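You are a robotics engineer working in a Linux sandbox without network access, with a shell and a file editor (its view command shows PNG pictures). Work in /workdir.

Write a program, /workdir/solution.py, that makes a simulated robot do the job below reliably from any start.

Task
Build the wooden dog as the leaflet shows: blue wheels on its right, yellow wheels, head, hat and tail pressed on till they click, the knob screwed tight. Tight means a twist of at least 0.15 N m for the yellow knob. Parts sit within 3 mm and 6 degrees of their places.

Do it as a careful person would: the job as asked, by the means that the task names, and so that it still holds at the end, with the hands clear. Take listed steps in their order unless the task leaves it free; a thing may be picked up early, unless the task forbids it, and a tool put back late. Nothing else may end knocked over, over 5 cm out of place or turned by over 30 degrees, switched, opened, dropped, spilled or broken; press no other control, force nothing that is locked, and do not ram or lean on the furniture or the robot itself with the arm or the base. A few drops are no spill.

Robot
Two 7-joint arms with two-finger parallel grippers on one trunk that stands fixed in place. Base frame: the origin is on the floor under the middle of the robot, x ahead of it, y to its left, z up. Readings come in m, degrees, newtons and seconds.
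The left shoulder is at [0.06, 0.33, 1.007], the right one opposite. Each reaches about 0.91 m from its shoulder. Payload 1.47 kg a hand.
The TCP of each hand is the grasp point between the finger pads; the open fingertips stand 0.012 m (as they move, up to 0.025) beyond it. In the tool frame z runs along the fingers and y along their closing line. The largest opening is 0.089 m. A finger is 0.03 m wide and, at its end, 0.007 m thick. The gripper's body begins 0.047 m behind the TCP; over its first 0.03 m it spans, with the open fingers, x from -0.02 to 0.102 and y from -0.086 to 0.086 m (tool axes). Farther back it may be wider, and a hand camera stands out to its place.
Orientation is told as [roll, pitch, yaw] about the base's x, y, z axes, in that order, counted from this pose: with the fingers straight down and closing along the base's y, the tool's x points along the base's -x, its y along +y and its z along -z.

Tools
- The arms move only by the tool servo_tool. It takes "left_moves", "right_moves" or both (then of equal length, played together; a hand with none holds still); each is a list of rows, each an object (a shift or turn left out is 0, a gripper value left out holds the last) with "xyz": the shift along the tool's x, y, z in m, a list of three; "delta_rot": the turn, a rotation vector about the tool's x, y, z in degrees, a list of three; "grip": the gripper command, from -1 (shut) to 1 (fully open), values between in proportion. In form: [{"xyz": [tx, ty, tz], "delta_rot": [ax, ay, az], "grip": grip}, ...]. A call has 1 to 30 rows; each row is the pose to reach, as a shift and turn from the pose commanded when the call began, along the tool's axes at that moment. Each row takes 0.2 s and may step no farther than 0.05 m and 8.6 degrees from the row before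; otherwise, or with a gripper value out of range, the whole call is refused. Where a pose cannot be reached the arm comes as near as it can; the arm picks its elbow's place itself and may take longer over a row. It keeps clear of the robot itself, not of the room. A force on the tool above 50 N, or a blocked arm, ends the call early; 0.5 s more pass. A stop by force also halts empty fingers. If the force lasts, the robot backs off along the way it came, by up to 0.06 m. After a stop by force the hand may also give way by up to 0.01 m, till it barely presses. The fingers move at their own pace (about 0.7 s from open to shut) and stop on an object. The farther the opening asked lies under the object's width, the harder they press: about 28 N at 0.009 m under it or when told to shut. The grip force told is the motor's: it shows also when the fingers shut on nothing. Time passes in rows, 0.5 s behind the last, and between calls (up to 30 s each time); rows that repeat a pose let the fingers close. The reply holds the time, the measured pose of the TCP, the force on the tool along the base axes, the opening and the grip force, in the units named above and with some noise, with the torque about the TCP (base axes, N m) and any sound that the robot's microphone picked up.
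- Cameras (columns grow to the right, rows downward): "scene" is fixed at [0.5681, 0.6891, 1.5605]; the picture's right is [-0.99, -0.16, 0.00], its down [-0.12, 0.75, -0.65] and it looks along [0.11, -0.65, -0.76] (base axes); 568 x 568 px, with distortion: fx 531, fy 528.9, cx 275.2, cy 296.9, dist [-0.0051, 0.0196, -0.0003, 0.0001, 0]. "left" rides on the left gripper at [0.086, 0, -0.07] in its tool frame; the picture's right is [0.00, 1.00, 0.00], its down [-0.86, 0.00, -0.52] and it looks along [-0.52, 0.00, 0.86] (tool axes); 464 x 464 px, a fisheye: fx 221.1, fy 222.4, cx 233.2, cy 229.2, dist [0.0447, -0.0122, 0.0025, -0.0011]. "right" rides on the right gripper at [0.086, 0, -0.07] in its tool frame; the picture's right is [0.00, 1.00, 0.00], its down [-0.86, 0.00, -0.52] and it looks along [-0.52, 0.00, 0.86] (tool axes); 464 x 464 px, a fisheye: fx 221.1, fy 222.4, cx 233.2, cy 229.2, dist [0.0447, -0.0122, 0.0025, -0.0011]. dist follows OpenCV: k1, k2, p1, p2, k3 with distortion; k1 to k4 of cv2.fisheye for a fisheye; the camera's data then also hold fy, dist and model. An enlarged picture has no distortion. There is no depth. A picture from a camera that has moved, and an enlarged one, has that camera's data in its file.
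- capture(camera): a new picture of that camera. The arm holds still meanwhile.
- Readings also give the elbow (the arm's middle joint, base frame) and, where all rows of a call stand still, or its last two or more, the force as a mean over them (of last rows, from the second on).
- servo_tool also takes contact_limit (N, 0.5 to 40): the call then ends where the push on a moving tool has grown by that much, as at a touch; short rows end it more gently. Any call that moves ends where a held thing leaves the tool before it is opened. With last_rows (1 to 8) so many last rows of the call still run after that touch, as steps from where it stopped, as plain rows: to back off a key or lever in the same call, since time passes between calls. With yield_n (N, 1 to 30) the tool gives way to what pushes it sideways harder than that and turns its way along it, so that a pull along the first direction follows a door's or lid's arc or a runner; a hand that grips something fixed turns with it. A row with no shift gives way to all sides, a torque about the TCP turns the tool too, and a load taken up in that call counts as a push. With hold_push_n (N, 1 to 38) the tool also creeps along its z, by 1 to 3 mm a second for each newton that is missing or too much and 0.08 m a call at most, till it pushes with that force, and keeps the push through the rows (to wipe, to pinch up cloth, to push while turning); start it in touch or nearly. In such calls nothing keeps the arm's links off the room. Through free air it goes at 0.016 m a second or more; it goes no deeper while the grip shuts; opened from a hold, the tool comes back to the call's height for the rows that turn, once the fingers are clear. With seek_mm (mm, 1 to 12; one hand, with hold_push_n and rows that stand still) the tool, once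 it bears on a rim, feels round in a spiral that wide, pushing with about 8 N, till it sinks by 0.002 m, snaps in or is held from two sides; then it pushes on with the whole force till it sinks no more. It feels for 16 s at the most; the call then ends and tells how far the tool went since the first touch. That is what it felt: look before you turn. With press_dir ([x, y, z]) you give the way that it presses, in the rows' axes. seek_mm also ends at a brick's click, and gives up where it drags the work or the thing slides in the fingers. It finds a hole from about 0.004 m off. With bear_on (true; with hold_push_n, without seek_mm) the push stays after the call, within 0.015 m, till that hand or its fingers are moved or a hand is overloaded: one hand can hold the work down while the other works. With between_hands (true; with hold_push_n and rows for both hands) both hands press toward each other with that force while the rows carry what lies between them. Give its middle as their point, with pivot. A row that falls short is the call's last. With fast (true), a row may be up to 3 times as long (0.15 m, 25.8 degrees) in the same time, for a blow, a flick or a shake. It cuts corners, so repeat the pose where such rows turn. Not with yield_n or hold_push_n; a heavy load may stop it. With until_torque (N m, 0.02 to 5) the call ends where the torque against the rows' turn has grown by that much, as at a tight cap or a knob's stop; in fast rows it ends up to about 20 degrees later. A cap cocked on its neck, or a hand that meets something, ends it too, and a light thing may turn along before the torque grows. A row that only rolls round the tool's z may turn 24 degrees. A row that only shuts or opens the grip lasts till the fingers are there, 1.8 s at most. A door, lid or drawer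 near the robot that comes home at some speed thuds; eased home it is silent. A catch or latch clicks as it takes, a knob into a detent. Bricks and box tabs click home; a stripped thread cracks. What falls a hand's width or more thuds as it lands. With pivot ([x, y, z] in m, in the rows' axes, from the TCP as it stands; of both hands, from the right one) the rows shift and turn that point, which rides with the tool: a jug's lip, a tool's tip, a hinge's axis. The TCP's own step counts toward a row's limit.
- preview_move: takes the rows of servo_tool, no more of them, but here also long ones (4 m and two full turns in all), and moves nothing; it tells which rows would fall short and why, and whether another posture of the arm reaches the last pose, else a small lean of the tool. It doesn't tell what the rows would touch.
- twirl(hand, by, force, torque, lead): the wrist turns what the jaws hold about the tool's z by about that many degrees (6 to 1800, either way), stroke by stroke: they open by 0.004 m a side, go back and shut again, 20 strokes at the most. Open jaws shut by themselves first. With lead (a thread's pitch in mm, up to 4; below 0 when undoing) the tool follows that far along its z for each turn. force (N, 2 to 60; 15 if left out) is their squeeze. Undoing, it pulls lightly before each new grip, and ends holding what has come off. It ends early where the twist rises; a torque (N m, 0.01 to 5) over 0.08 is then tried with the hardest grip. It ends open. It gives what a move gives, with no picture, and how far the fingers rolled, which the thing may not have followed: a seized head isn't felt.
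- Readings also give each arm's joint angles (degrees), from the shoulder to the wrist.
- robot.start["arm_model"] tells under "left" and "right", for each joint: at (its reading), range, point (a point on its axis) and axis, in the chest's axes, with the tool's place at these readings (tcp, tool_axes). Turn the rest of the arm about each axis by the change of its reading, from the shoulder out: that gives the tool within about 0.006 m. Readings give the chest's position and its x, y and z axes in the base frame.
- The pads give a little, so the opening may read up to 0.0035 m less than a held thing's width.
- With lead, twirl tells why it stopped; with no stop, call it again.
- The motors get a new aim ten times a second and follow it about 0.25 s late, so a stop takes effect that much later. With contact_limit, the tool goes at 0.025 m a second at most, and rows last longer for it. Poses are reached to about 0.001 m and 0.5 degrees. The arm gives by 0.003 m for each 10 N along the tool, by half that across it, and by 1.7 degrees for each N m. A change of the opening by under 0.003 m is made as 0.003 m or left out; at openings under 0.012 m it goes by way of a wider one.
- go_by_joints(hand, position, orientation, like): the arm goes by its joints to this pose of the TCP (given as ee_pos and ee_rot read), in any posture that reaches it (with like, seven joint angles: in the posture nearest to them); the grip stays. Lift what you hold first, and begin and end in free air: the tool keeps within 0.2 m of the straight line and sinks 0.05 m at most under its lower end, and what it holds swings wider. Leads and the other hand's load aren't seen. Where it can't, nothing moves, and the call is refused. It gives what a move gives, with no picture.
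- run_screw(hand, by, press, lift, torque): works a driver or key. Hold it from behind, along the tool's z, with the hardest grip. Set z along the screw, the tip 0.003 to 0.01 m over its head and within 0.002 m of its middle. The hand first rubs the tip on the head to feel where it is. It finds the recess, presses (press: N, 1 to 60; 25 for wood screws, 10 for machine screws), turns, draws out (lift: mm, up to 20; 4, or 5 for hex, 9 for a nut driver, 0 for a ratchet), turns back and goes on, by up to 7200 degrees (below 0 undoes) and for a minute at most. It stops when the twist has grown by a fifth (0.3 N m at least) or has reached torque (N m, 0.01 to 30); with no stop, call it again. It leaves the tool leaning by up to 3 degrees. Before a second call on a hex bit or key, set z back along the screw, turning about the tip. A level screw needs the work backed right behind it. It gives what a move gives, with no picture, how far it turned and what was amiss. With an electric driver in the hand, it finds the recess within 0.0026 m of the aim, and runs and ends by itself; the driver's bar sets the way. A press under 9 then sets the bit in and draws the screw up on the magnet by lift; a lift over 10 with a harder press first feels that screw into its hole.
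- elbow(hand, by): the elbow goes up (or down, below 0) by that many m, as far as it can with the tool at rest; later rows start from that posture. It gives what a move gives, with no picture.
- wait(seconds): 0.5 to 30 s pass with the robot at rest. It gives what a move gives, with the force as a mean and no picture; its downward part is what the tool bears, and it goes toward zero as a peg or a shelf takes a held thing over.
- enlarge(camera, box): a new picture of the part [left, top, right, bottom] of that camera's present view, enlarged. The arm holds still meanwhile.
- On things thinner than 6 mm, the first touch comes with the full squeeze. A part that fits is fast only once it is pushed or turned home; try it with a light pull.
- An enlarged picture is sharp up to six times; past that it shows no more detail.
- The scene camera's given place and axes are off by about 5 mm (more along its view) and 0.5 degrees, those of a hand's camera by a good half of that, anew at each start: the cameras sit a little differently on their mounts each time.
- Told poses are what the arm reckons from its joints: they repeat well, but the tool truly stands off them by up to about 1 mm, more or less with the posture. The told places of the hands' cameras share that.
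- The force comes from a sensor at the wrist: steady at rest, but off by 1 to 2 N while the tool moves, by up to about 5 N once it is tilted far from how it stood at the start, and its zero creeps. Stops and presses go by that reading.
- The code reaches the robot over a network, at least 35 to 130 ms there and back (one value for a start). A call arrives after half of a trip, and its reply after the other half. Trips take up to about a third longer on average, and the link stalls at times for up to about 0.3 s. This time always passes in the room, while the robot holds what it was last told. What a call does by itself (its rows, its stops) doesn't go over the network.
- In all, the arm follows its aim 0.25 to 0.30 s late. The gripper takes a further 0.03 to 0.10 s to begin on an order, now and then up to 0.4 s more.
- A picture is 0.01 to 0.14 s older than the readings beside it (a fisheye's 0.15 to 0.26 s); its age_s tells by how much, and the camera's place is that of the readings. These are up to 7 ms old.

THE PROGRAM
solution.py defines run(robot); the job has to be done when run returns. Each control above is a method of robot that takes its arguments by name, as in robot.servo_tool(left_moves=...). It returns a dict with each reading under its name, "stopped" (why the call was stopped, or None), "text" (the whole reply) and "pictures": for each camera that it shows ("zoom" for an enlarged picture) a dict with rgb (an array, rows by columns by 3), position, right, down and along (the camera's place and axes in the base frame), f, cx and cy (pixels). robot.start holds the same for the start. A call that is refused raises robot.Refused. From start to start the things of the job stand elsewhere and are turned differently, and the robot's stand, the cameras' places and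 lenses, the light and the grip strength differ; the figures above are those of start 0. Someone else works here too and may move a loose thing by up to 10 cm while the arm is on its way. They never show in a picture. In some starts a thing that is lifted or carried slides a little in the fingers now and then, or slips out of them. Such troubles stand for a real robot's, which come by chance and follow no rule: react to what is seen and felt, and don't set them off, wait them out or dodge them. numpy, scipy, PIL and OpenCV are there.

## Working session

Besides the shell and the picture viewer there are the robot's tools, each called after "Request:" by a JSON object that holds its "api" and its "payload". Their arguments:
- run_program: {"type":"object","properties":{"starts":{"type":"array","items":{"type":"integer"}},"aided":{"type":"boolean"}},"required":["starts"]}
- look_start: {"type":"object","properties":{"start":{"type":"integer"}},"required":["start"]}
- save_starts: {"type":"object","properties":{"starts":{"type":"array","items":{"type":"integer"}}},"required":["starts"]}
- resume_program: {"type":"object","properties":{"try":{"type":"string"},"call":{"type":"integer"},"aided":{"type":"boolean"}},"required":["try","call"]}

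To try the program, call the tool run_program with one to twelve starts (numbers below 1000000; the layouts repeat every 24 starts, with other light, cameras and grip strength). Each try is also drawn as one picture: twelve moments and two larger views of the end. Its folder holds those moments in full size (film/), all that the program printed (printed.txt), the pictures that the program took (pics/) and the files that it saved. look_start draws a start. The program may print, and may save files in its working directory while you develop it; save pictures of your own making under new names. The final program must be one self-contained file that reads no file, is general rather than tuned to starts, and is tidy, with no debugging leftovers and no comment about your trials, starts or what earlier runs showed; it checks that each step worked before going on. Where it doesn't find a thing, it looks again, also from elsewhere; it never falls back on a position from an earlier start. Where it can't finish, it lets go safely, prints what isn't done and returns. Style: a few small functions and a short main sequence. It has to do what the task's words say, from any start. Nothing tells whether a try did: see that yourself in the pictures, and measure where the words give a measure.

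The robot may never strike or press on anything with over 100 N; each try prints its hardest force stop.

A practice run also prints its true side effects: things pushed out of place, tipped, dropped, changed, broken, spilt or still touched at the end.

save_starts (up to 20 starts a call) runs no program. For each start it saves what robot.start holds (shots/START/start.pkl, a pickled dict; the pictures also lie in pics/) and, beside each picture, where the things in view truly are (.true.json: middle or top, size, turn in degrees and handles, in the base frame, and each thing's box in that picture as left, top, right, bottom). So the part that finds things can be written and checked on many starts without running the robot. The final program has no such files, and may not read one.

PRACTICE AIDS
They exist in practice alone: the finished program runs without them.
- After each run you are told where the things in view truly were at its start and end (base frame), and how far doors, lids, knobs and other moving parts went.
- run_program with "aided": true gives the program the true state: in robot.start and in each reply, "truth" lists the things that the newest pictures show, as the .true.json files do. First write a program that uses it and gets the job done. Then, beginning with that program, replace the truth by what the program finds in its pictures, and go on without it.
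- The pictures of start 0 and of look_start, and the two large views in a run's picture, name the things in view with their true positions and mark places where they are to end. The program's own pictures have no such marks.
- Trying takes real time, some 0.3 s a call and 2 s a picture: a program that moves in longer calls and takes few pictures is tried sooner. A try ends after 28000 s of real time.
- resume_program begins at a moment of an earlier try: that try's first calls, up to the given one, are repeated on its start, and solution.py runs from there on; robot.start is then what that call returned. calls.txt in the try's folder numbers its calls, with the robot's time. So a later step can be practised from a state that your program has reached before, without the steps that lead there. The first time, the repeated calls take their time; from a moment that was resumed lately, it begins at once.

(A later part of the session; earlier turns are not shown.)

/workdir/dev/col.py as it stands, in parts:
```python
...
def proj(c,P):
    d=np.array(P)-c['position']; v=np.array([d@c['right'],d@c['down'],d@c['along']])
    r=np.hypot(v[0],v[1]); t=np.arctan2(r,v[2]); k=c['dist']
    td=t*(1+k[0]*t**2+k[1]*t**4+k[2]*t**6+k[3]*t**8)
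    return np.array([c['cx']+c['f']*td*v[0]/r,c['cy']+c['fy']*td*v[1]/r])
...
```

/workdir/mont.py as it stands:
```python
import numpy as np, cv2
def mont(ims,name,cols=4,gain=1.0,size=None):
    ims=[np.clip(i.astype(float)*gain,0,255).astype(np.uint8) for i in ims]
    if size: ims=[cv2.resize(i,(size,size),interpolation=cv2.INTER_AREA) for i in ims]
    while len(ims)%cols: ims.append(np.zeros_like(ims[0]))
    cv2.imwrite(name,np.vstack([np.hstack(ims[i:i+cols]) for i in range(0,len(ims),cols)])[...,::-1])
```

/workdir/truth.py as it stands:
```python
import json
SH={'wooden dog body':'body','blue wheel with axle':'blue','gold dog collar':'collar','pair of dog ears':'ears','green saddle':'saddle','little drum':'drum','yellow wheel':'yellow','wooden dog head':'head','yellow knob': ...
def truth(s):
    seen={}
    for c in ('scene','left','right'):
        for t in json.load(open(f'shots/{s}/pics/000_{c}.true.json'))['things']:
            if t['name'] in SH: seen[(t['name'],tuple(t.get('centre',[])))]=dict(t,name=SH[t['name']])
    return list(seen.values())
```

View /workdir/pics/a.png

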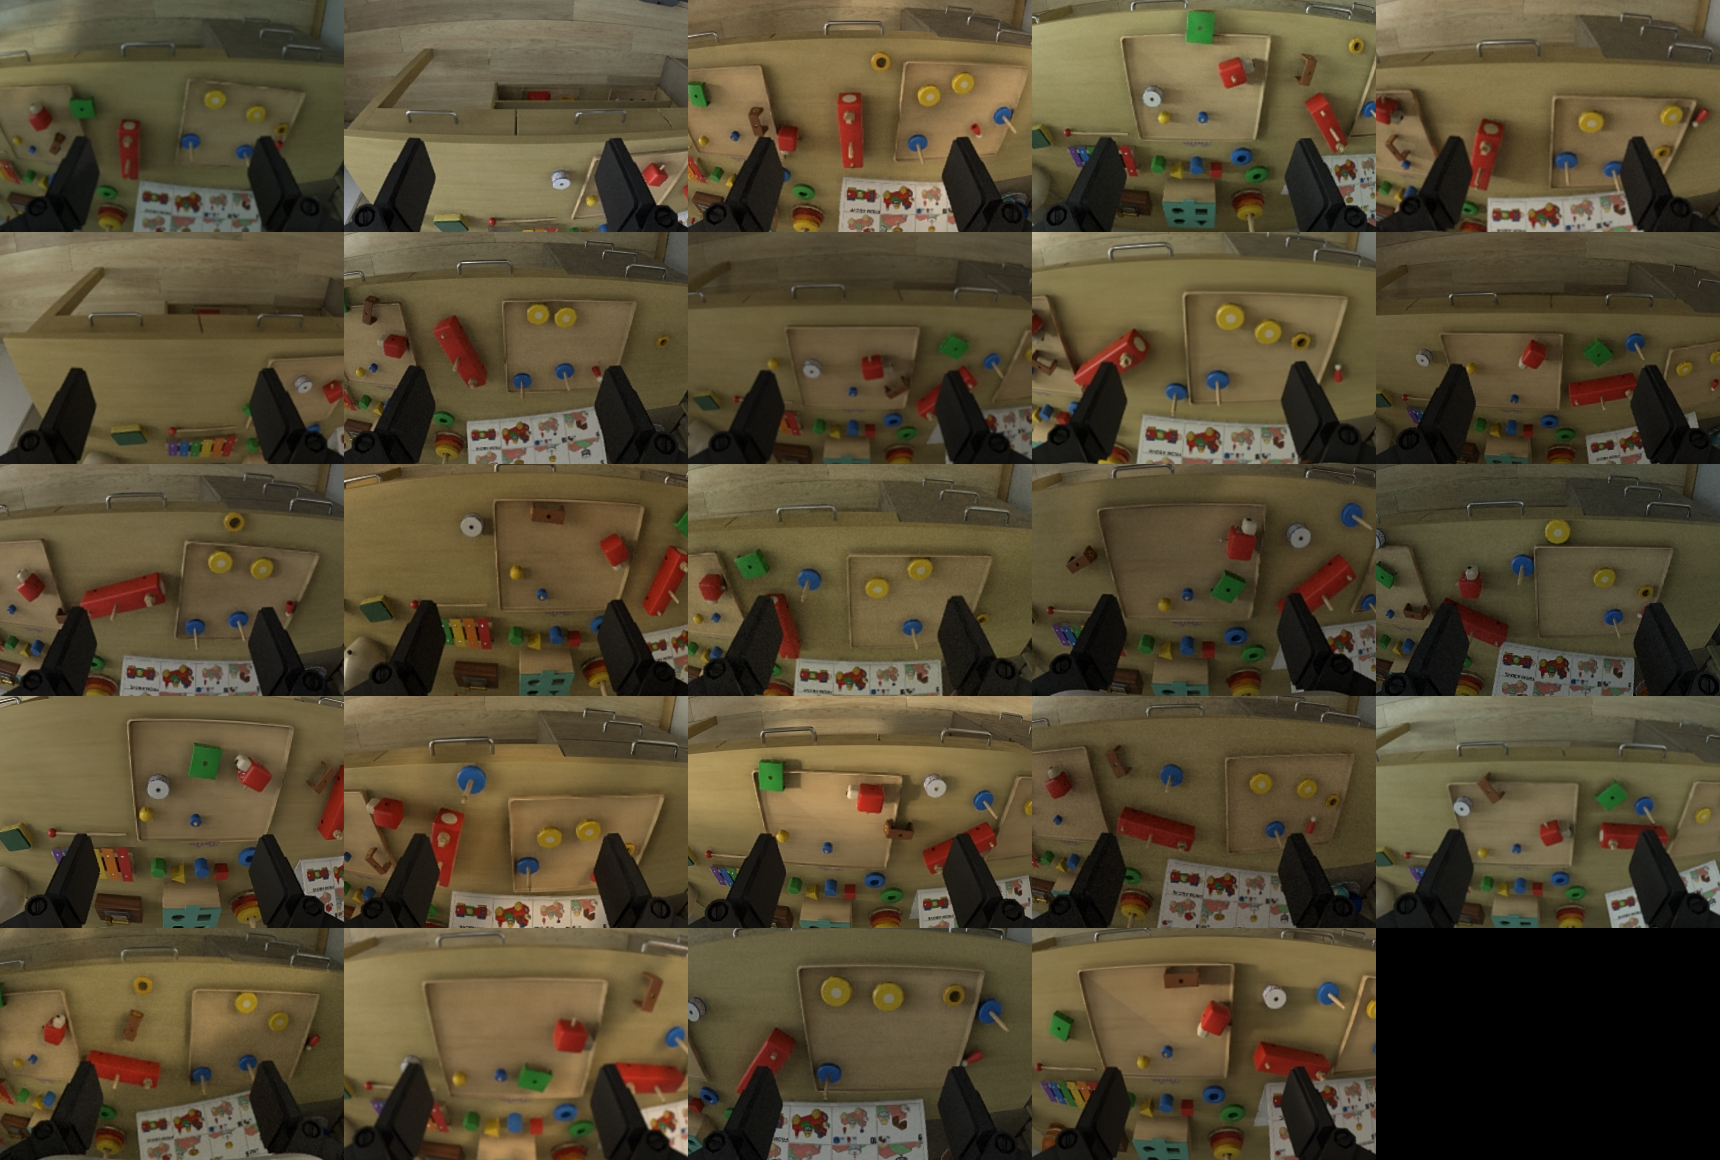

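```bash
cd /workdir; cat > dev/geo.py <<'EOF'
import cv2
import numpy as np
from scipy.optimize import least_squares
from scipy.spatial import ConvexHull
from scipy.spatial.transform import Rotation

X, Y, Z = np.eye(3)
inv, norm = np.linalg.inv, np.linalg.norm
DOWN = np.diag([-1.0, 1.0, -1.0, 1.0])

def shift(x=0.0, y=0.0, z=0.0):
    pose = np.eye(4)
    pose[:3, 3] = x, y, z
    return pose

def turn(axis, degrees=1.0):
    pose = np.eye(4)
    pose[:3, :3] = cv2.Rodrigues(np.radians(np.multiply(axis, degrees)))[0]
    return pose

def nudge(six):
    return shift(*six[:3]) @ turn(six[3:])

def apart(a, b):
    step = inv(a) @ b
    return np.r_[step[:3, 3], Rotation.from_matrix(step[:3, :3]).as_rotvec(degrees=True)]

def carry(pose, points):
    return points @ pose[:3, :3].T + pose[:3, 3]

class Solid:
    def __init__(self, paint, points, at=np.eye(4)):
        self.paint, self.points = paint, carry(at, np.array(points, float))
        self.planes = np.unique(ConvexHull(self.points).equations.round(5), axis=0)

    def depth(self, eye, rays):
        slope = rays @ self.planes[:, :3].T + 1e-12
        reach = -(self.planes[:, :3] @ eye + self.planes[:, 3]) / slope
        near, far = np.where(slope < 0, reach, 0).max(1), np.where(slope > 0, reach, np.inf).min(1)
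        return np.where(near < far, near, np.inf)

def lathe(paint, profile, at=np.eye(4)):
    around = np.radians(np.arange(0, 360, 7.5))
    return Solid(paint, [(r * np.cos(a), r * np.sin(a), z) for r, z in profile for a in around], at)

def ball(paint, radius, z):
    return lathe(paint, [(radius * np.sin(a), z + radius * np.cos(a)) for a in np.radians(np.arange(10, 180, 20))])

def block(paint, low, high, rounding=0.0):
    corners = np.array([(x, y, z) for x in (-1, 1) for y in (-1, 1) for z in (-1, 1)])
    bulge = np.array([(x, y, z) for x in (0, 1, 2) for y in (0, 1, 2) for z in (0, 1, 2) if 2 in (x, y, z)])
    bulge = rounding * (bulge / norm(bulge, axis=1)[:, None] - 1)
    middle, half = np.add(high, low) / 2, np.subtract(high, low) / 2
    return Solid(paint, (middle + corners[:, None] * (half + bulge)).reshape(-1, 3))
EOF
cat > dev/col2.py <<'EOF'
import sys; sys.path[:0]=['/workdir','/workdir/dev']
import pickle,numpy as np,cv2,collections
from truth import *
from mont import *
v=pickle.load(open('runs/005_start0/views.pkl','rb'))
for t,c,z in v:
    im=cv2.GaussianBlur(z['rgb'].astype(np.float32),(0,0),1)+4
    L=np.log(im); w=np.median(L.reshape(-1,3),0)
    L=L-w
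    F=np.dstack([L[...,0]-L[...,1],L[...,2]-L[...,1],L.max(2)*0.3]).reshape(-1,3)[::7]
    _,lab,cen=cv2.kmeans(F,5,None,(3,20,.001),2,cv2.KMEANS_PP_CENTERS)
    print(t['name'][-12:],np.exp(w).round(),' '.join('(%.2f %.2f %.2f|%d)'%(a[0],a[1],a[2]/.3,100*(lab==i).mean()) for i,a in enumerate(cen) if np.abs(a).max()>.08))
EOF
python3 dev/col2.py
```

```text
den dog body [81. 73. 47.] (0.91 0.19 0.13|11) (-0.78 0.92 0.47|1) (-0.93 -0.39 -0.02|2) (-0.18 0.37 0.69|3)
den dog body [84. 69. 44.] (-0.12 0.01 0.08|64) (0.86 0.19 0.16|18) (-0.32 0.45 0.94|7) (-0.23 0.31 -0.63|7) (-0.95 -0.34 0.04|1)
el with axle [89. 86. 66.] (-0.79 0.76 0.43|11) (-0.01 0.01 -0.58|2) (-0.32 0.50 0.08|0) (-0.01 -0.15 -0.13|28)
el with axle [89. 86. 61.] (-0.46 0.72 0.32|2) (-0.00 -0.08 -0.07|40) (-0.82 0.87 0.56|8) (-0.03 0.21 -0.39|2)
el with axle [100.  95.  71.] (-0.86 0.81 0.36|10) (-0.20 0.39 0.06|0) (-0.58 0.71 0.30|1)
el with axle [96. 94. 66.] (-0.82 0.88 0.47|7) (-0.19 0.49 0.09|0) (-0.52 0.77 0.38|2)
d dog collar [112. 104.  76.] (0.07 -0.44 -0.18|1) (0.07 -0.77 -0.01|6) (-0.06 -0.11 -0.31|19) (0.01 -0.15 -0.71|9)
d dog collar [106.  97.  68.] (0.09 -0.79 -0.12|7) (1.50 0.09 -1.16|0) (0.87 0.01 -0.13|2) (-0.05 -0.11 -0.35|27)
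yellow wheel [112. 104.  69.] (-0.01 0.09 0.12|39) (0.02 -0.84 0.22|15) (0.04 -0.09 -0.27|8) (-0.10 0.25 0.59|1)
yellow wheel [103.  96.  64.] (-0.02 0.08 0.11|55) (0.03 -0.89 0.10|10) (0.02 -0.51 0.09|2) (-0.51 0.78 -0.08|0)
yellow wheel [110. 105.  74.] (0.03 -0.91 0.09|14) (0.02 -0.44 0.04|1)
yellow wheel [116. 110.  79.] (0.04 -0.97 0.04|10) (0.04 -0.59 0.05|2) (-0.47 0.67 -0.16|0)
den dog tail [99. 91. 63.] (0.92 0.10 0.09|6) (0.11 -0.85 -0.04|0) (0.00 -0.11 -0.59|8)
den dog tail [92. 88. 60.] (0.96 0.04 -0.00|4) (0.11 -0.76 0.02|3) (1.55 0.12 -0.90|0)
 of dog ears [120. 103.  73.] (0.21 -0.03 -0.23|3) (0.26 -0.10 -0.35|12)
 of dog ears [120. 103.  71.] (0.28 -0.16 -0.44|16) (1.01 0.04 0.04|2) (-0.44 0.61 -0.36|0) (0.22 -0.68 -0.32|0)
green saddle [101. 110.  61.] (0.20 0.26 0.38|16) (-0.77 -0.25 0.03|26) (0.18 0.17 0.08|47) (0.16 0.03 -0.61|5) (-0.57 -0.12 0.04|4)
green saddle [103. 101.  55.] (-0.45 -0.23 -0.25|2) (0.12 0.12 0.00|38) (-0.87 -0.28 0.06|20) (0.06 0.02 -0.67|8) (0.10 0.21 0.37|30)
little drum [133. 119.  80.] (-0.11 0.33 0.62|13) (0.01 -0.10 -0.52|7) (-0.00 -0.07 -1.90|0)
little drum [119. 107.  69.] (-0.49 0.73 0.30|1) (-0.11 0.35 0.64|10) (0.04 -0.12 -0.57|7) (0.04 0.14 0.15|6)
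den dog head [136. 108.  76.] (0.92 0.05 -0.03|12) (0.70 0.15 0.05|8) (-0.17 0.15 0.51|5)
den dog head [128. 104.  72.] (0.00 -0.05 -0.36|19) (0.94 0.05 0.03|15) (0.29 -0.42 -0.77|3) (0.55 -0.04 -0.07|2)
yellow knob [116.  98.  66.] (0.02 -0.88 0.19|5) (-0.83 0.86 0.45|1) (-0.33 0.61 0.40|0)
yellow knob [126. 107.  73.] (0.06 -0.99 0.10|4) (-0.64 0.78 0.26|3) (0.04 -0.61 0.16|1)
tle blue hat [120. 103.  72.] (0.08 -0.93 -0.02|3) (-0.79 0.81 0.38|3) (0.02 -0.09 -0.26|16) (-0.32 0.54 0.23|0)
tle blue hat [107.  94.  65.] (-0.03 -0.09 -0.11|25) (-0.24 0.57 -0.01|2) (0.12 -1.03 0.05|3) (-0.70 0.81 0.35|3)
```

```bash
cd /workdir; cat > dev/vision.py <<'EOF'
PAINTS = dict(red=(0.92, 0.08, 0.0), blue=(-0.8, 0.8, 0.1), yellow=(0.05, -0.82, 0.02), green=(-0.95, -0.36, 0.0),
              brown=(0.28, -0.11, -0.11), white=(-0.12, 0.27, 0.15), black=(-0.1, 0.25, -0.48))


class Picture:
    def __init__(self, data, mount=np.eye(4)):
        self.rgb = data["rgb"].astype(np.float32)
        self.told = shift(*1000 * data["position"])
        self.told[:3, :3] = Rotation.from_matrix(np.array([data["right"], data["down"], data["along"]]).T).as_matrix()
        self.pose = self.told @ mount
        self.focal, self.centre = data["f"], np.array([data["cx"], data["cy"]])
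        logs = np.log(cv2.GaussianBlur(self.rgb, (0, 0), 0.8) + 4)
        tint = np.dstack([logs[..., 0] - logs[..., 1], logs[..., 2] - logs[..., 1], 0.3 * logs.max(2)])
        wood = np.hypot(tint[..., 0] - 0.14, tint[..., 1] + 0.42) < 0.22
        self.tint = tint - np.median(tint[wood] if wood.any() else tint[0], axis=0)
        self.maps = {}

    def paint(self, name):
        if name not in self.maps:
            self.maps[name] = np.zeros(self.rgb.shape[:2], np.float32)
            if name in PAINTS:
                full = np.float32(PAINTS[name])
                share = np.clip(self.tint @ full / (full @ full), 0.85, 1.6)
                self.maps[name] = np.clip(1.1 - norm(self.tint - share[..., None] * full, axis=2) / norm(full) / 0.7, 0, 1)
        return self.maps[name]

    def pixels(self, points, camera=None):
        seen = carry(inv(self.pose if camera is None else camera), points)
        return self.centre + self.focal * seen[:, :2] / np.maximum(seen[:, 2:], 1)

    def rays(self, pixels):
        return np.c_[(pixels - self.centre) / self.focal, np.ones(len(pixels))] @ self.pose[:3, :3].T

    def foremost(self, pixels, placed):
        rays = self.rays(pixels)
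        depths = np.full((len(placed) + 1, len(pixels)), np.inf)
        depths[-1] = 1e6
        for depth, (solid, pose) in zip(depths, placed):
            outline = self.pixels(carry(pose, solid.points))
            near = ((pixels >= outline.min(0)) & (pixels <= outline.max(0))).all(1)
            depth[near] = solid.depth(carry(inv(pose), self.pose[:3, 3]), rays[near] @ pose[:3, :3])
        return depths.argmin(0)

    def outline(self, solid, pose, spacing=5):
        flat = self.pixels(carry(pose, solid.points))
        first = cv2.convexHull(flat.astype(np.float32), returnPoints=False)[:, 0]
        second = np.roll(first, -1)
        sides = flat[second] - flat[first]
        lengths = norm(sides, axis=1) + 1e-9
        along = np.arange(spacing / 2, min(lengths.sum(), 3000), spacing)
        k = np.searchsorted(lengths.cumsum(), along)
        share = ((along - lengths.cumsum()[k]) / lengths[k] + 1)[:, None]
        self.last = (first[k], second[k], share)
        points = solid.points[first[k]] * (1 - share) + solid.points[second[k]] * share
        return points, sides[k][:, ::-1] * (1, -1) / lengths[k, None]

    def edges(self, solids, pose, others, reach):
        placed = [(solid, pose) for solid in solids] + others
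        paints = np.array([solid.paint for solid, _ in placed] + ["wood"])
        outlines = []; meta = []
        for i, solid in enumerate(solids):
            outlines.append(self.outline(solid, pose)); meta.append(np.c_[np.full(len(self.last[0]), i), self.last[0], self.last[1], self.last[2]])
        points, normals = (np.concatenate(column) for column in zip(*outlines))
        meta = np.concatenate(meta)
        owner = np.repeat(np.arange(len(solids)), [len(o[0]) for o in outlines])
        pixels = self.pixels(carry(pose, points))
        front = self.foremost(np.concatenate([pixels + d * normals for d in (-3, -0.3, 0.3, 3)]), placed).reshape(4, -1)
        inner, outer = paints[front[1]], paints[front[2]]
        keep = (front[1] == owner) & (inner != outer) & (paints[front[0]] == inner) & (paints[front[3]] == outer)
        keep &= (np.isin(inner, list(PAINTS)) | np.isin(outer, list(PAINTS))) & (outer != "hand") & (inner != "hand")
        keep &= ((pixels > 5) & (pixels < self.rgb.shape[0] - 6)).all(1)
        points, pixels, normals, inner, outer = (a[keep] for a in (points, pixels, normals, inner, outer))
        self.meta = meta[keep]
        if not keep.any():
            return points, pixels, normals, np.zeros(0)
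        steps = np.arange(-reach - 4, reach + 5)
        sample = lambda image, at: cv2.remap(image, at.astype(np.float32), None, cv2.INTER_LINEAR, borderMode=cv2.BORDER_REPLICATE)
        lines = pixels[:, None] + steps[:, None] * normals[:, None]
        inside = sum(sample(self.paint(name), lines) * ((inner == name) * 1.0 - (outer == name))[:, None]
                     for name in set(inner) | set(outer))
        drop = cv2.filter2D(inside, -1, np.array([[1, 1, 1, 1, 0, -1, -1, -1, -1]]) / 4)[:, 4:-4]
        best = (drop * (1 - 0.3 * (steps[4:-4] / reach) ** 2)).argmax(1)
        found = pixels + (best - reach)[:, None] * normals
        fine = np.linspace(-3, 3, 13)
        for _ in range(2):
            colours = sample(self.rgb, found[:, None] + fine[:, None] * normals[:, None])
            change = (np.diff(colours, axis=1) ** 2).sum(2) + 1e-6
            found = found + (change @ (fine[1:] - 0.25) / change.sum(1))[:, None] * normals
        return points, found, normals, np.clip(2 * drop.max(1) - 0.3, 0, 1)


def misfit(picture, edges, pose, scale, camera=None):
    points, found, normals, weight = edges
    error = ((picture.pixels(carry(pose, points), camera) - found) * normals).sum(1) / scale
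    return np.sqrt(weight) * np.sign(error) * np.sqrt(np.log1p(error ** 2))
EOF
cat > dev/dims.py <<'EOF'
import sys; sys.path[:0]=['/workdir','/workdir/dev']
import pickle,time
exec(open('/workdir/dev/geo.py').read()); exec(open('/workdir/dev/vision.py').read())
from mont import *
np.set_printoptions(precision=2,suppress=True,linewidth=170)
def disc(paint,r,z,at=np.eye(4),t=0.1): return lathe(paint,[(r,z-t),(r,z+t)],at)
def puck(paint,r,z0,z1,c,at=np.eye(4)): return lathe(paint,[(r-c,z0),(r,z0+c),(r,z1-c),(r-c,z1)],at)
M={}
def model(**d):
    def f(g): M[g.__name__]=(g,d)
    return f
@model(L=90,W=24,H=50,r=4,nx=66,nr=10,nh=10,sq=5.5,sh=22,px=-18,pr=4,tx=-78,tr=3.5,th=10)
def body(L,W,H,r,nx,nr,nh,sq,sh,px,pr,tx,tr,th):
    return [block('red',(-L,-W,0),(L,W,H),r),lathe('wood',[(nr,H),(nr,H+nh)],shift(nx)),block('wood',(nx-sq,-sq,H),(nx+sq,sq,H+sh)),
      lathe('wood',[(pr,H),(pr,92)],shift(px)),lathe('wood',[(tr,H),(tr,H+th-1),(tr-1,H+th)],shift(tx))]
@model(R=24,h=14,c=2,a=4.5,s=64,t=3.5)
def blue(R,h,c,a,s,t): return [puck('blue',R,0,h,c),lathe('wood',[(a,h),(a,s)]),lathe('wood',[(t,s),(t,73),(t-1,74)])]
@model(R=24,h=14,c=2,a=8)
def yellow(R,h,c,a): return [puck('yellow',R,0,h,c),disc('white',a,h)]
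@model(R=19,h=10,c=2,a=10.5)
def collar(R,h,c,a): return [puck('yellow',R,0,h,c),disc('hole',a,h)]
@model(R=20,h=26,a=4.5,b=3,c=1)
def drum(R,h,a,b,c): return [lathe('white',[(R-.3,1),(R-.3,h-c),(R-c,h)]),lathe('blue',[(R,h-c-b),(R,h-c)]),lathe('blue',[(R,c),(R,c+b)]),disc('hole',a,h)]
@model(R=14,h=15,r1=12,h1=19,r2=7,h2=22)
def knob(R,h,r1,h1,r2,h2): return [lathe('yellow',[(R,0),(R,h),(r1,h1),(r2,h2),(1,23)])]
@model(R=12,h=18,c=1.5,b=4,bz=21)
def hat(R,h,c,b,bz): return [lathe('blue',[(R,0),(R,h-c),(R-c,h)]),ball('yellow',b,bz)]
@model(R=10,h=16,r1=4.5,h1=37,b=6,bz=42,a=3.6,R0=9.8)
def tail(R,h,r1,h1,b,bz,a,R0): return [lathe('red',[(R0,0),(R,h),(r1,h1)]),ball('white',b,bz)]
@model(L=25,W=29,H=21,t=5,w=4,a=4.5,r=1)
def saddle(L,W,H,t,w,a,r): return [block('green',(-L,-W,H-t),(L,W,H),r),block('green',(-L,-W,0),(L,w-W,H-1),r),block('green',(-L,W-w,0),(L,W,H-1),r),disc('hole',a,H)]
@model(L=12,W=29.5,H=35,t=5,w=5,a=4,L2=16,z0=6,z1=18,L0=9)
def ears(L,W,H,t,w,a,L2,z0,z1,L0):
    side=lambda s:Solid('brown',[(x*l,s*y,z) for x in (-1,1) for y in (W-w,W) for l,z in ((L0,0),(L2,z0),(L2,z1),(L,H-1))])
    return [block('brown',(-L,-W,H-t),(L,W,H),1),side(1),side(-1),disc('hole',a,H)]
@model(L=24,W=23,H=42,r=5,sx=42,sw=13,s0=4,s1=24,sr=5,px=0,pr=3.3,ph=57)
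def head(L,W,H,r,sx,sw,s0,s1,sr,px,pr,ph): return [block('red',(-L,-W,0),(L,W,H),r),block('white',(L-8,-sw,s0),(sx,sw,s1),sr),lathe('wood',[(pr,H),(pr,ph)],shift(px))]
def draw(pic,items,gain=1.5,k=2):
    im=cv2.resize(np.clip(pic.rgb*gain,0,255).astype(np.uint8),None,fx=k,fy=k,interpolation=cv2.INTER_CUBIC)
    for solids,pose in items:
        p,f,n,w=pic.edges(solids,pose,[],4)
        for a,b,c in zip(pic.pixels(carry(pose,p)),f,w):
            cv2.circle(im,tuple(((a+.5)*k*8-4).astype(int)),8,(255,255,255) if c>.3 and norm(a-b)<1.2 else (255,0,255),-1,cv2.LINE_AA,3)
    return im
def bundle(obs,objs,dims,mounts,free_dims=True,free_mount=True,reaches=(25,12,6,4,3),dsig=2.0,others=None):
    """obs: (pic,cam,[obj idx]); objs: [name,pose,sigma6]"""
    names=sorted({o[0] for o in objs})
    keys=[(n,k) for n in names for k in dims[n]] if free_dims else []
    base=[o[1].copy() for o in objs]; d0={k:dims[k[0]][k[1]] for k in keys}; cams=sorted(mounts)
    x=np.r_[np.zeros(6*len(objs)),np.concatenate([mounts[c] for c in cams]),[d0[k] for k in keys],np.zeros(6*len(obs))]
    x0=x.copy(); no=6*len(objs); nm=no+6*len(cams); nd=nm+len(keys)
    if free_mount: x0[no:nm]=0
    cache={}
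    def mk(n,x):
        d=dict(dims[n]); d.update({k[1]:v for k,v in zip(keys,x[nm:nd]) if k[0]==n}); key=(n,tuple(d.values()))
        if key not in cache: cache[key]=M[n][0](**d)
        return cache[key]
    pose=lambda i,x: shift(*x[6*i:6*i+3])@base[i]@turn(base[i][:3,:3].T@x[6*i+3:6*i+6])
    cam=lambda j,x: obs[j][0].told@nudge(x[no+6*cams.index(obs[j][1]):][:6])@nudge(x[nd+6*j:][:6])
    for it,reach in enumerate(reaches):
        E=[]
        for j,(pic,c,idx) in enumerate(obs):
            pic.pose=cam(j,x)
            for i in idx:
                e=pic.edges(mk(objs[i][0],x),pose(i,x),others[j] if others else [],reach)
                if len(e[0]): E.append((j,i,e,pic.meta))
        sig=np.r_[np.concatenate([o[2] for o in objs]),np.tile([3,3,3,.3,.3,.3] if free_mount else [.01]*6,len(cams)),[dsig if it>1 else .02]*len(keys),np.tile([.1,.1,.1,.02,.02,.02],len(obs))]
        def res(x):
            R=[(x-x0)/sig]; cs=[cam(j,x) for j in range(len(obs))]; ps=[pose(i,x) for i in range(len(objs))]
            for j,i,e,m in E:
                S=mk(objs[i][0],x); off=np.cumsum([0]+[len(s.points) for s in S])[m[:,0].astype(int)]; P=np.concatenate([s.points for s in S])
                p=P[off+m[:,1].astype(int)]*(1-m[:,3:])+P[off+m[:,2].astype(int)]*m[:,3:]
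                R.append(0.6*misfit(obs[j][0],(p,)+e[1:],ps[i],max(reach/5,.7),cs[j]))
            return np.concatenate(R)
        r=least_squares(res,x,max_nfev=6,x_scale=np.minimum(sig,1)); x=r.x
    sd=np.sqrt(np.diag(inv(r.jac.T@r.jac)))
    for j,o in enumerate(obs): o[0].pose=cam(j,x)
    for i,o in enumerate(objs): o[1]=pose(i,x)
    for i,c in enumerate(cams): mounts[c]=x[no+6*i:no+6*i+6]; print(c,mounts[c],sd[no+6*i:no+6*i+6])
    for n in names: print(n,' '.join('%s=%.2f(%.1f)'%(k[1],v,s) for k,v,s in zip(keys,x[nm:nd],sd[nm:nd]) if k[0]==n))
    for k,v in zip(keys,x[nm:nd]): dims[k[0]][k[1]]=v
    print('view offsets',np.abs(x[nd:].reshape(-1,6)).max(0),'rms',np.sqrt(np.mean(r.fun**2))/.6)
def truepose(t):
    n=t['name']; c=np.array(t['centre'])*1000; T=shift(*c)@turn(Z,t['yaw']); h=t['size'][2]*500
    if n=='body': return T@turn(Z,180)@shift(z=-h)
    return T@shift(z=-h)
EOF
cat > dev/d1.py <<'EOF'
exec(open('/workdir/dev/dims.py').read())
from truth import *
T=[t for t in truth(0) if t['name'] in ('body','blue','yellow')]
objs=[[t['name'],truepose(t),np.array([3,3,3,.02,.02,3 if t['name']=='body' else .01])] for t in T]
cal=pickle.load(open('runs/006_start0/cal.pkl','rb'))
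obs=[]
for i,v in enumerate(cal):
    if v['tag']=='cal' and i%15 not in (4,9):
        p=Picture(v['pic']); q=[p.pixels(o[1][None,:3,3])[0] for o in objs]
        obs.append((p,v['cam'],[k for k,a in enumerate(q) if 20<a[0]<444 and 20<a[1]<400]))
dims={n:dict(d) for n,(g,d) in M.items()}; mounts=dict(left=np.zeros(6),right=np.zeros(6))
t=time.time(); bundle(obs,objs,dims,mounts,reaches=(12,6,4,3,3)); print(time.time()-t)
for o,t in zip(objs,T): print(o[0],o[1][:3,3],t['centre'])
pickle.dump((objs,dims,mounts),open('dev/d1.pkl','wb'))
mont([draw(obs[j][0],[(M[o[0]][0](**dims[o[0]]),o[1]) for o in objs]) for j in (0,7)],'pics/a.png',cols=2)
EOF
OMP_NUM_THREADS=1 python3 dev/d1.py
```

```text
left [-0.13  0.38 -5.88  0.05  0.06 -0.13] [0.25 0.27 0.32 0.06 0.05 0.06]
right [ 4.62  0.95 -2.    0.25  0.28 -0.24] [0.28 0.29 0.33 0.07 0.06 0.06]
blue R=23.83(0.1) h=12.86(0.9) c=2.99(0.5) a=4.02(0.1) s=63.64(1.6) t=2.47(0.5)
body L=89.88(0.1) W=23.98(0.0) H=50.44(0.4) r=5.13(0.2) nx=66.02(0.1) nr=9.87(0.1) nh=9.91(0.5) sq=5.03(0.2) sh=21.12(0.6) px=-9.56(0.5) pr=2.95(0.4) tx=-74.11(0.1) tr=4.02(0.1) th=10.65(0.3)
yellow R=23.38(0.4) h=14.77(1.1) c=1.48(0.8) a=8.20(0.3)
view offsets [0.08 0.08 0.09 0.02 0.01 0.01] rms 0.522778325147166
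19.437363386154175
body [698.72  -6.38 704.69] [0.699, -0.006, 0.751]
blue [672.36 152.37 712.09] [0.673, 0.153, 0.747]
blue [716. 307. 710.] [0.716, 0.307, 0.747]
yellow [544.25 202.68 709.31] [0.545, 0.204, 0.717]
yellow [588. 312. 710.] [0.588, 0.312, 0.717]
```

View /workdir/pics/a.png

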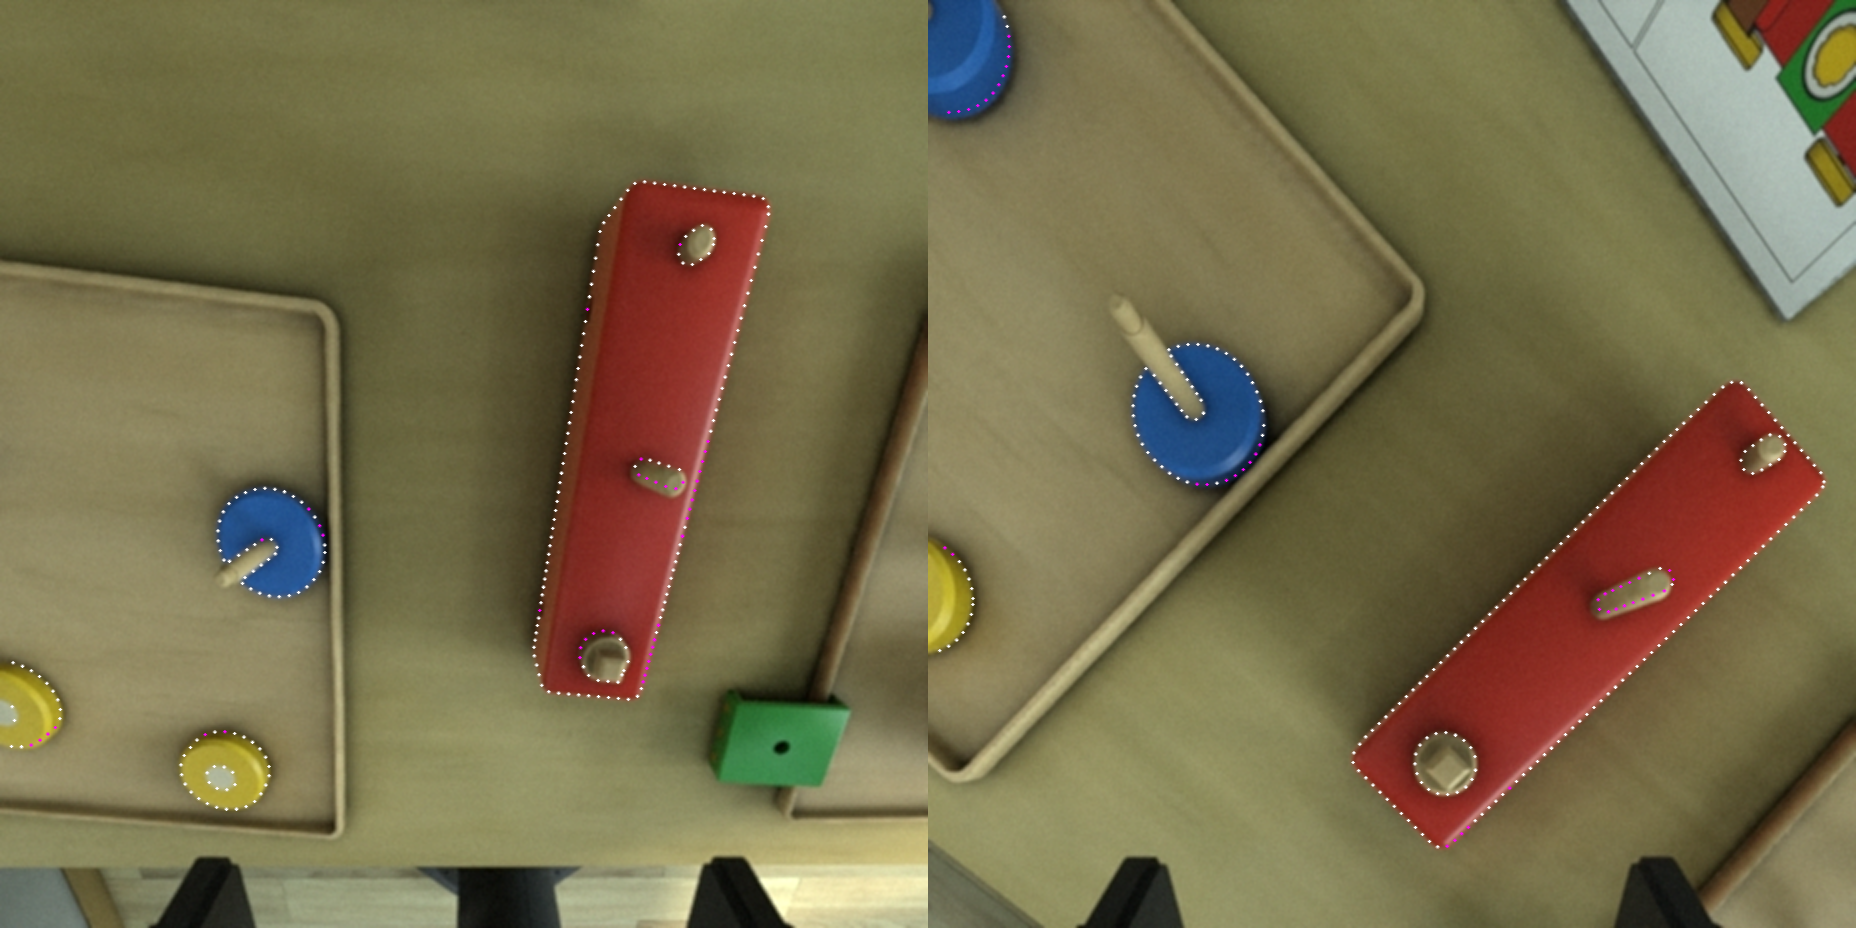

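```bash
cd /workdir; cat > dev/d2.py <<'EOF'
exec(open('/workdir/dev/dims.py').read())
from truth import *
objs,dims,mounts=pickle.load(open('dev/d1.pkl','rb'))
dims={n:dict(d) for n,(g,d) in M.items()}
dims['body'].update(r=5,px=-8,tx=-74,tr=4,sq=5); dims['blue'].update(a=4,t=3)
V=pickle.load(open('runs/005_start0/views.pkl','rb'))
ims=[]; out={}
for k in range(0,len(V),2):
    t=dict(V[k][0]); t['name']=SH[t['name']]; n=t['name']; cam='left' if t['centre'][1]>-.05 else 'right'
    P=truepose(t); sig=np.array([2,2,.1,.02,.02,.01])
    if n in('body','ears'): sig[5]=3
    if n=='saddle': sig=np.array([2,2,2,5,5,3]); P=P@turn(X,5)
    if n=='drum': P[2,3]=705
    if n in('knob','hat','ears','collar','blue','yellow'): P[2,3]=710
    if n=='tail': P=shift(707,404,719)@turn(Z,-6)@turn(Y,96)@shift(z=-24); sig=np.array([2,2,2,2,2,2])
    if n=='head': P=shift(588,-248,733)@turn(Z,17+180)@turn(X,-90)@shift(-10,0,-28.5); sig=np.array([3,3,.1,.02,.02,3])
    obs=[(Picture(V[k+j][2]),cam,[0]) for j in (0,1)]
    o=[[n,P,sig]]; m={cam:mounts[cam]}
    bundle(obs,o,dims,m,free_mount=False,reaches=(30,15,10,8,6,4,3),dsig=1.5); print('   ',o[0][1][:3,3],Rotation.from_matrix(o[0][1][:3,:3]).as_euler('xyz',degrees=True))
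    if n in('body','ears','saddle','head','tail','knob'): ims+=[draw(p,[(M[n][0](**dims[n]),o[0][1])],k=1) for p,_,_ in obs]
mont(ims,'pics/a.png',cols=4)
EOF
OMP_NUM_THREADS=1 python3 dev/d2.py | grep -v '^left\|^right\|^view'
```

```text
body L=91.92(0.3) W=24.64(0.1) H=46.43(0.5) r=5.38(0.4) nx=67.39(0.3) nr=10.25(0.1) nh=9.61(0.6) sq=5.25(0.2) sh=21.24(0.5) px=-8.35(0.3) pr=4.19(0.1) tx=-75.62(0.6) tr=4.18(0.2) th=10.47(1.2)
    [700.78  -6.36 704.98] [ -0.    -0.   174.61]
blue R=24.13(0.0) h=14.33(0.3) c=2.90(0.2) a=4.06(0.0) s=64.19(1.2) t=3.00(1.5)
    [672.5  152.46 710.  ] [  0.  -0. 115.]
blue R=24.14(0.0) h=13.43(0.5) c=2.38(0.3) a=4.06(0.0) s=64.16(0.9) t=3.01(0.1)
    [715.87 305.88 709.95] [  0.  -0. 121.]
collar R=19.02(0.0) h=9.97(0.2) c=1.77(0.1) a=10.08(0.0)
    [641.11 398.32 709.97] [-0. -0. 51.]
yellow R=24.10(0.0) h=14.52(0.2) c=3.11(0.1) a=8.08(0.0)
    [543.89 202.36 710.06] [ 0. -0. 44.]
yellow R=24.16(0.0) h=12.50(0.4) c=1.80(0.2) a=8.16(0.0)
    [587.87 311.76 709.87] [-0.  0. 16.]
tail R=10.06(0.1) h=15.42(0.4) r1=5.12(0.1) h1=35.00(0.1) b=7.61(0.1) bz=40.65(0.2) a=3.60(1.5) R0=9.97(0.1)
    [683.73 405.45 721.86] [178.53  83.46 172.14]
ears L=11.82(0.0) W=29.17(0.1) H=36.16(0.3) t=8.06(0.4) w=5.19(0.2) a=4.05(0.0) L2=19.23(0.2) z0=7.68(0.5) z1=18.71(0.7) L0=8.27(1.3)
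    [ 684.05 -214.2   710.02] [-0.    0.   54.89]
saddle L=24.90(0.1) W=28.81(0.1) H=21.04(0.3) t=5.13(0.2) w=4.38(0.1) a=4.40(0.1) r=1.62(0.2)
    [ 566.99 -112.11  708.33] [  5.34  -0.06 179.65]
drum R=20.09(0.1) h=26.05(0.3) a=4.35(0.1) b=2.72(0.2) c=1.21(0.2)
    [ 612.71 -467.68  704.99] [ -0.  -0. -91.]
head L=23.99(0.0) W=22.85(0.1) H=41.94(0.1) r=7.08(0.1) sx=44.12(0.1) sw=15.05(0.3) s0=2.47(0.1) s1=23.07(0.1) sr=6.99(0.3) px=0.00(1.5) pr=3.30(1.5) ph=57.00(1.5)
    [ 589.13 -217.47  733.08] [ -90.      0.   -162.96]
knob R=13.26(0.1) h=15.99(0.4) r1=11.46(0.5) h1=19.30(0.5) r2=7.00(1.5) h2=22.00(1.5)
    [ 690.9  -373.13  710.06] [ -0.   0. 164.]
hat R=11.93(0.1) h=18.34(1.0) c=1.24(1.0) b=3.99(0.0) bz=21.39(0.3)
    [ 725.75 -328.83  710.02] [-0.  0. 92.]
```

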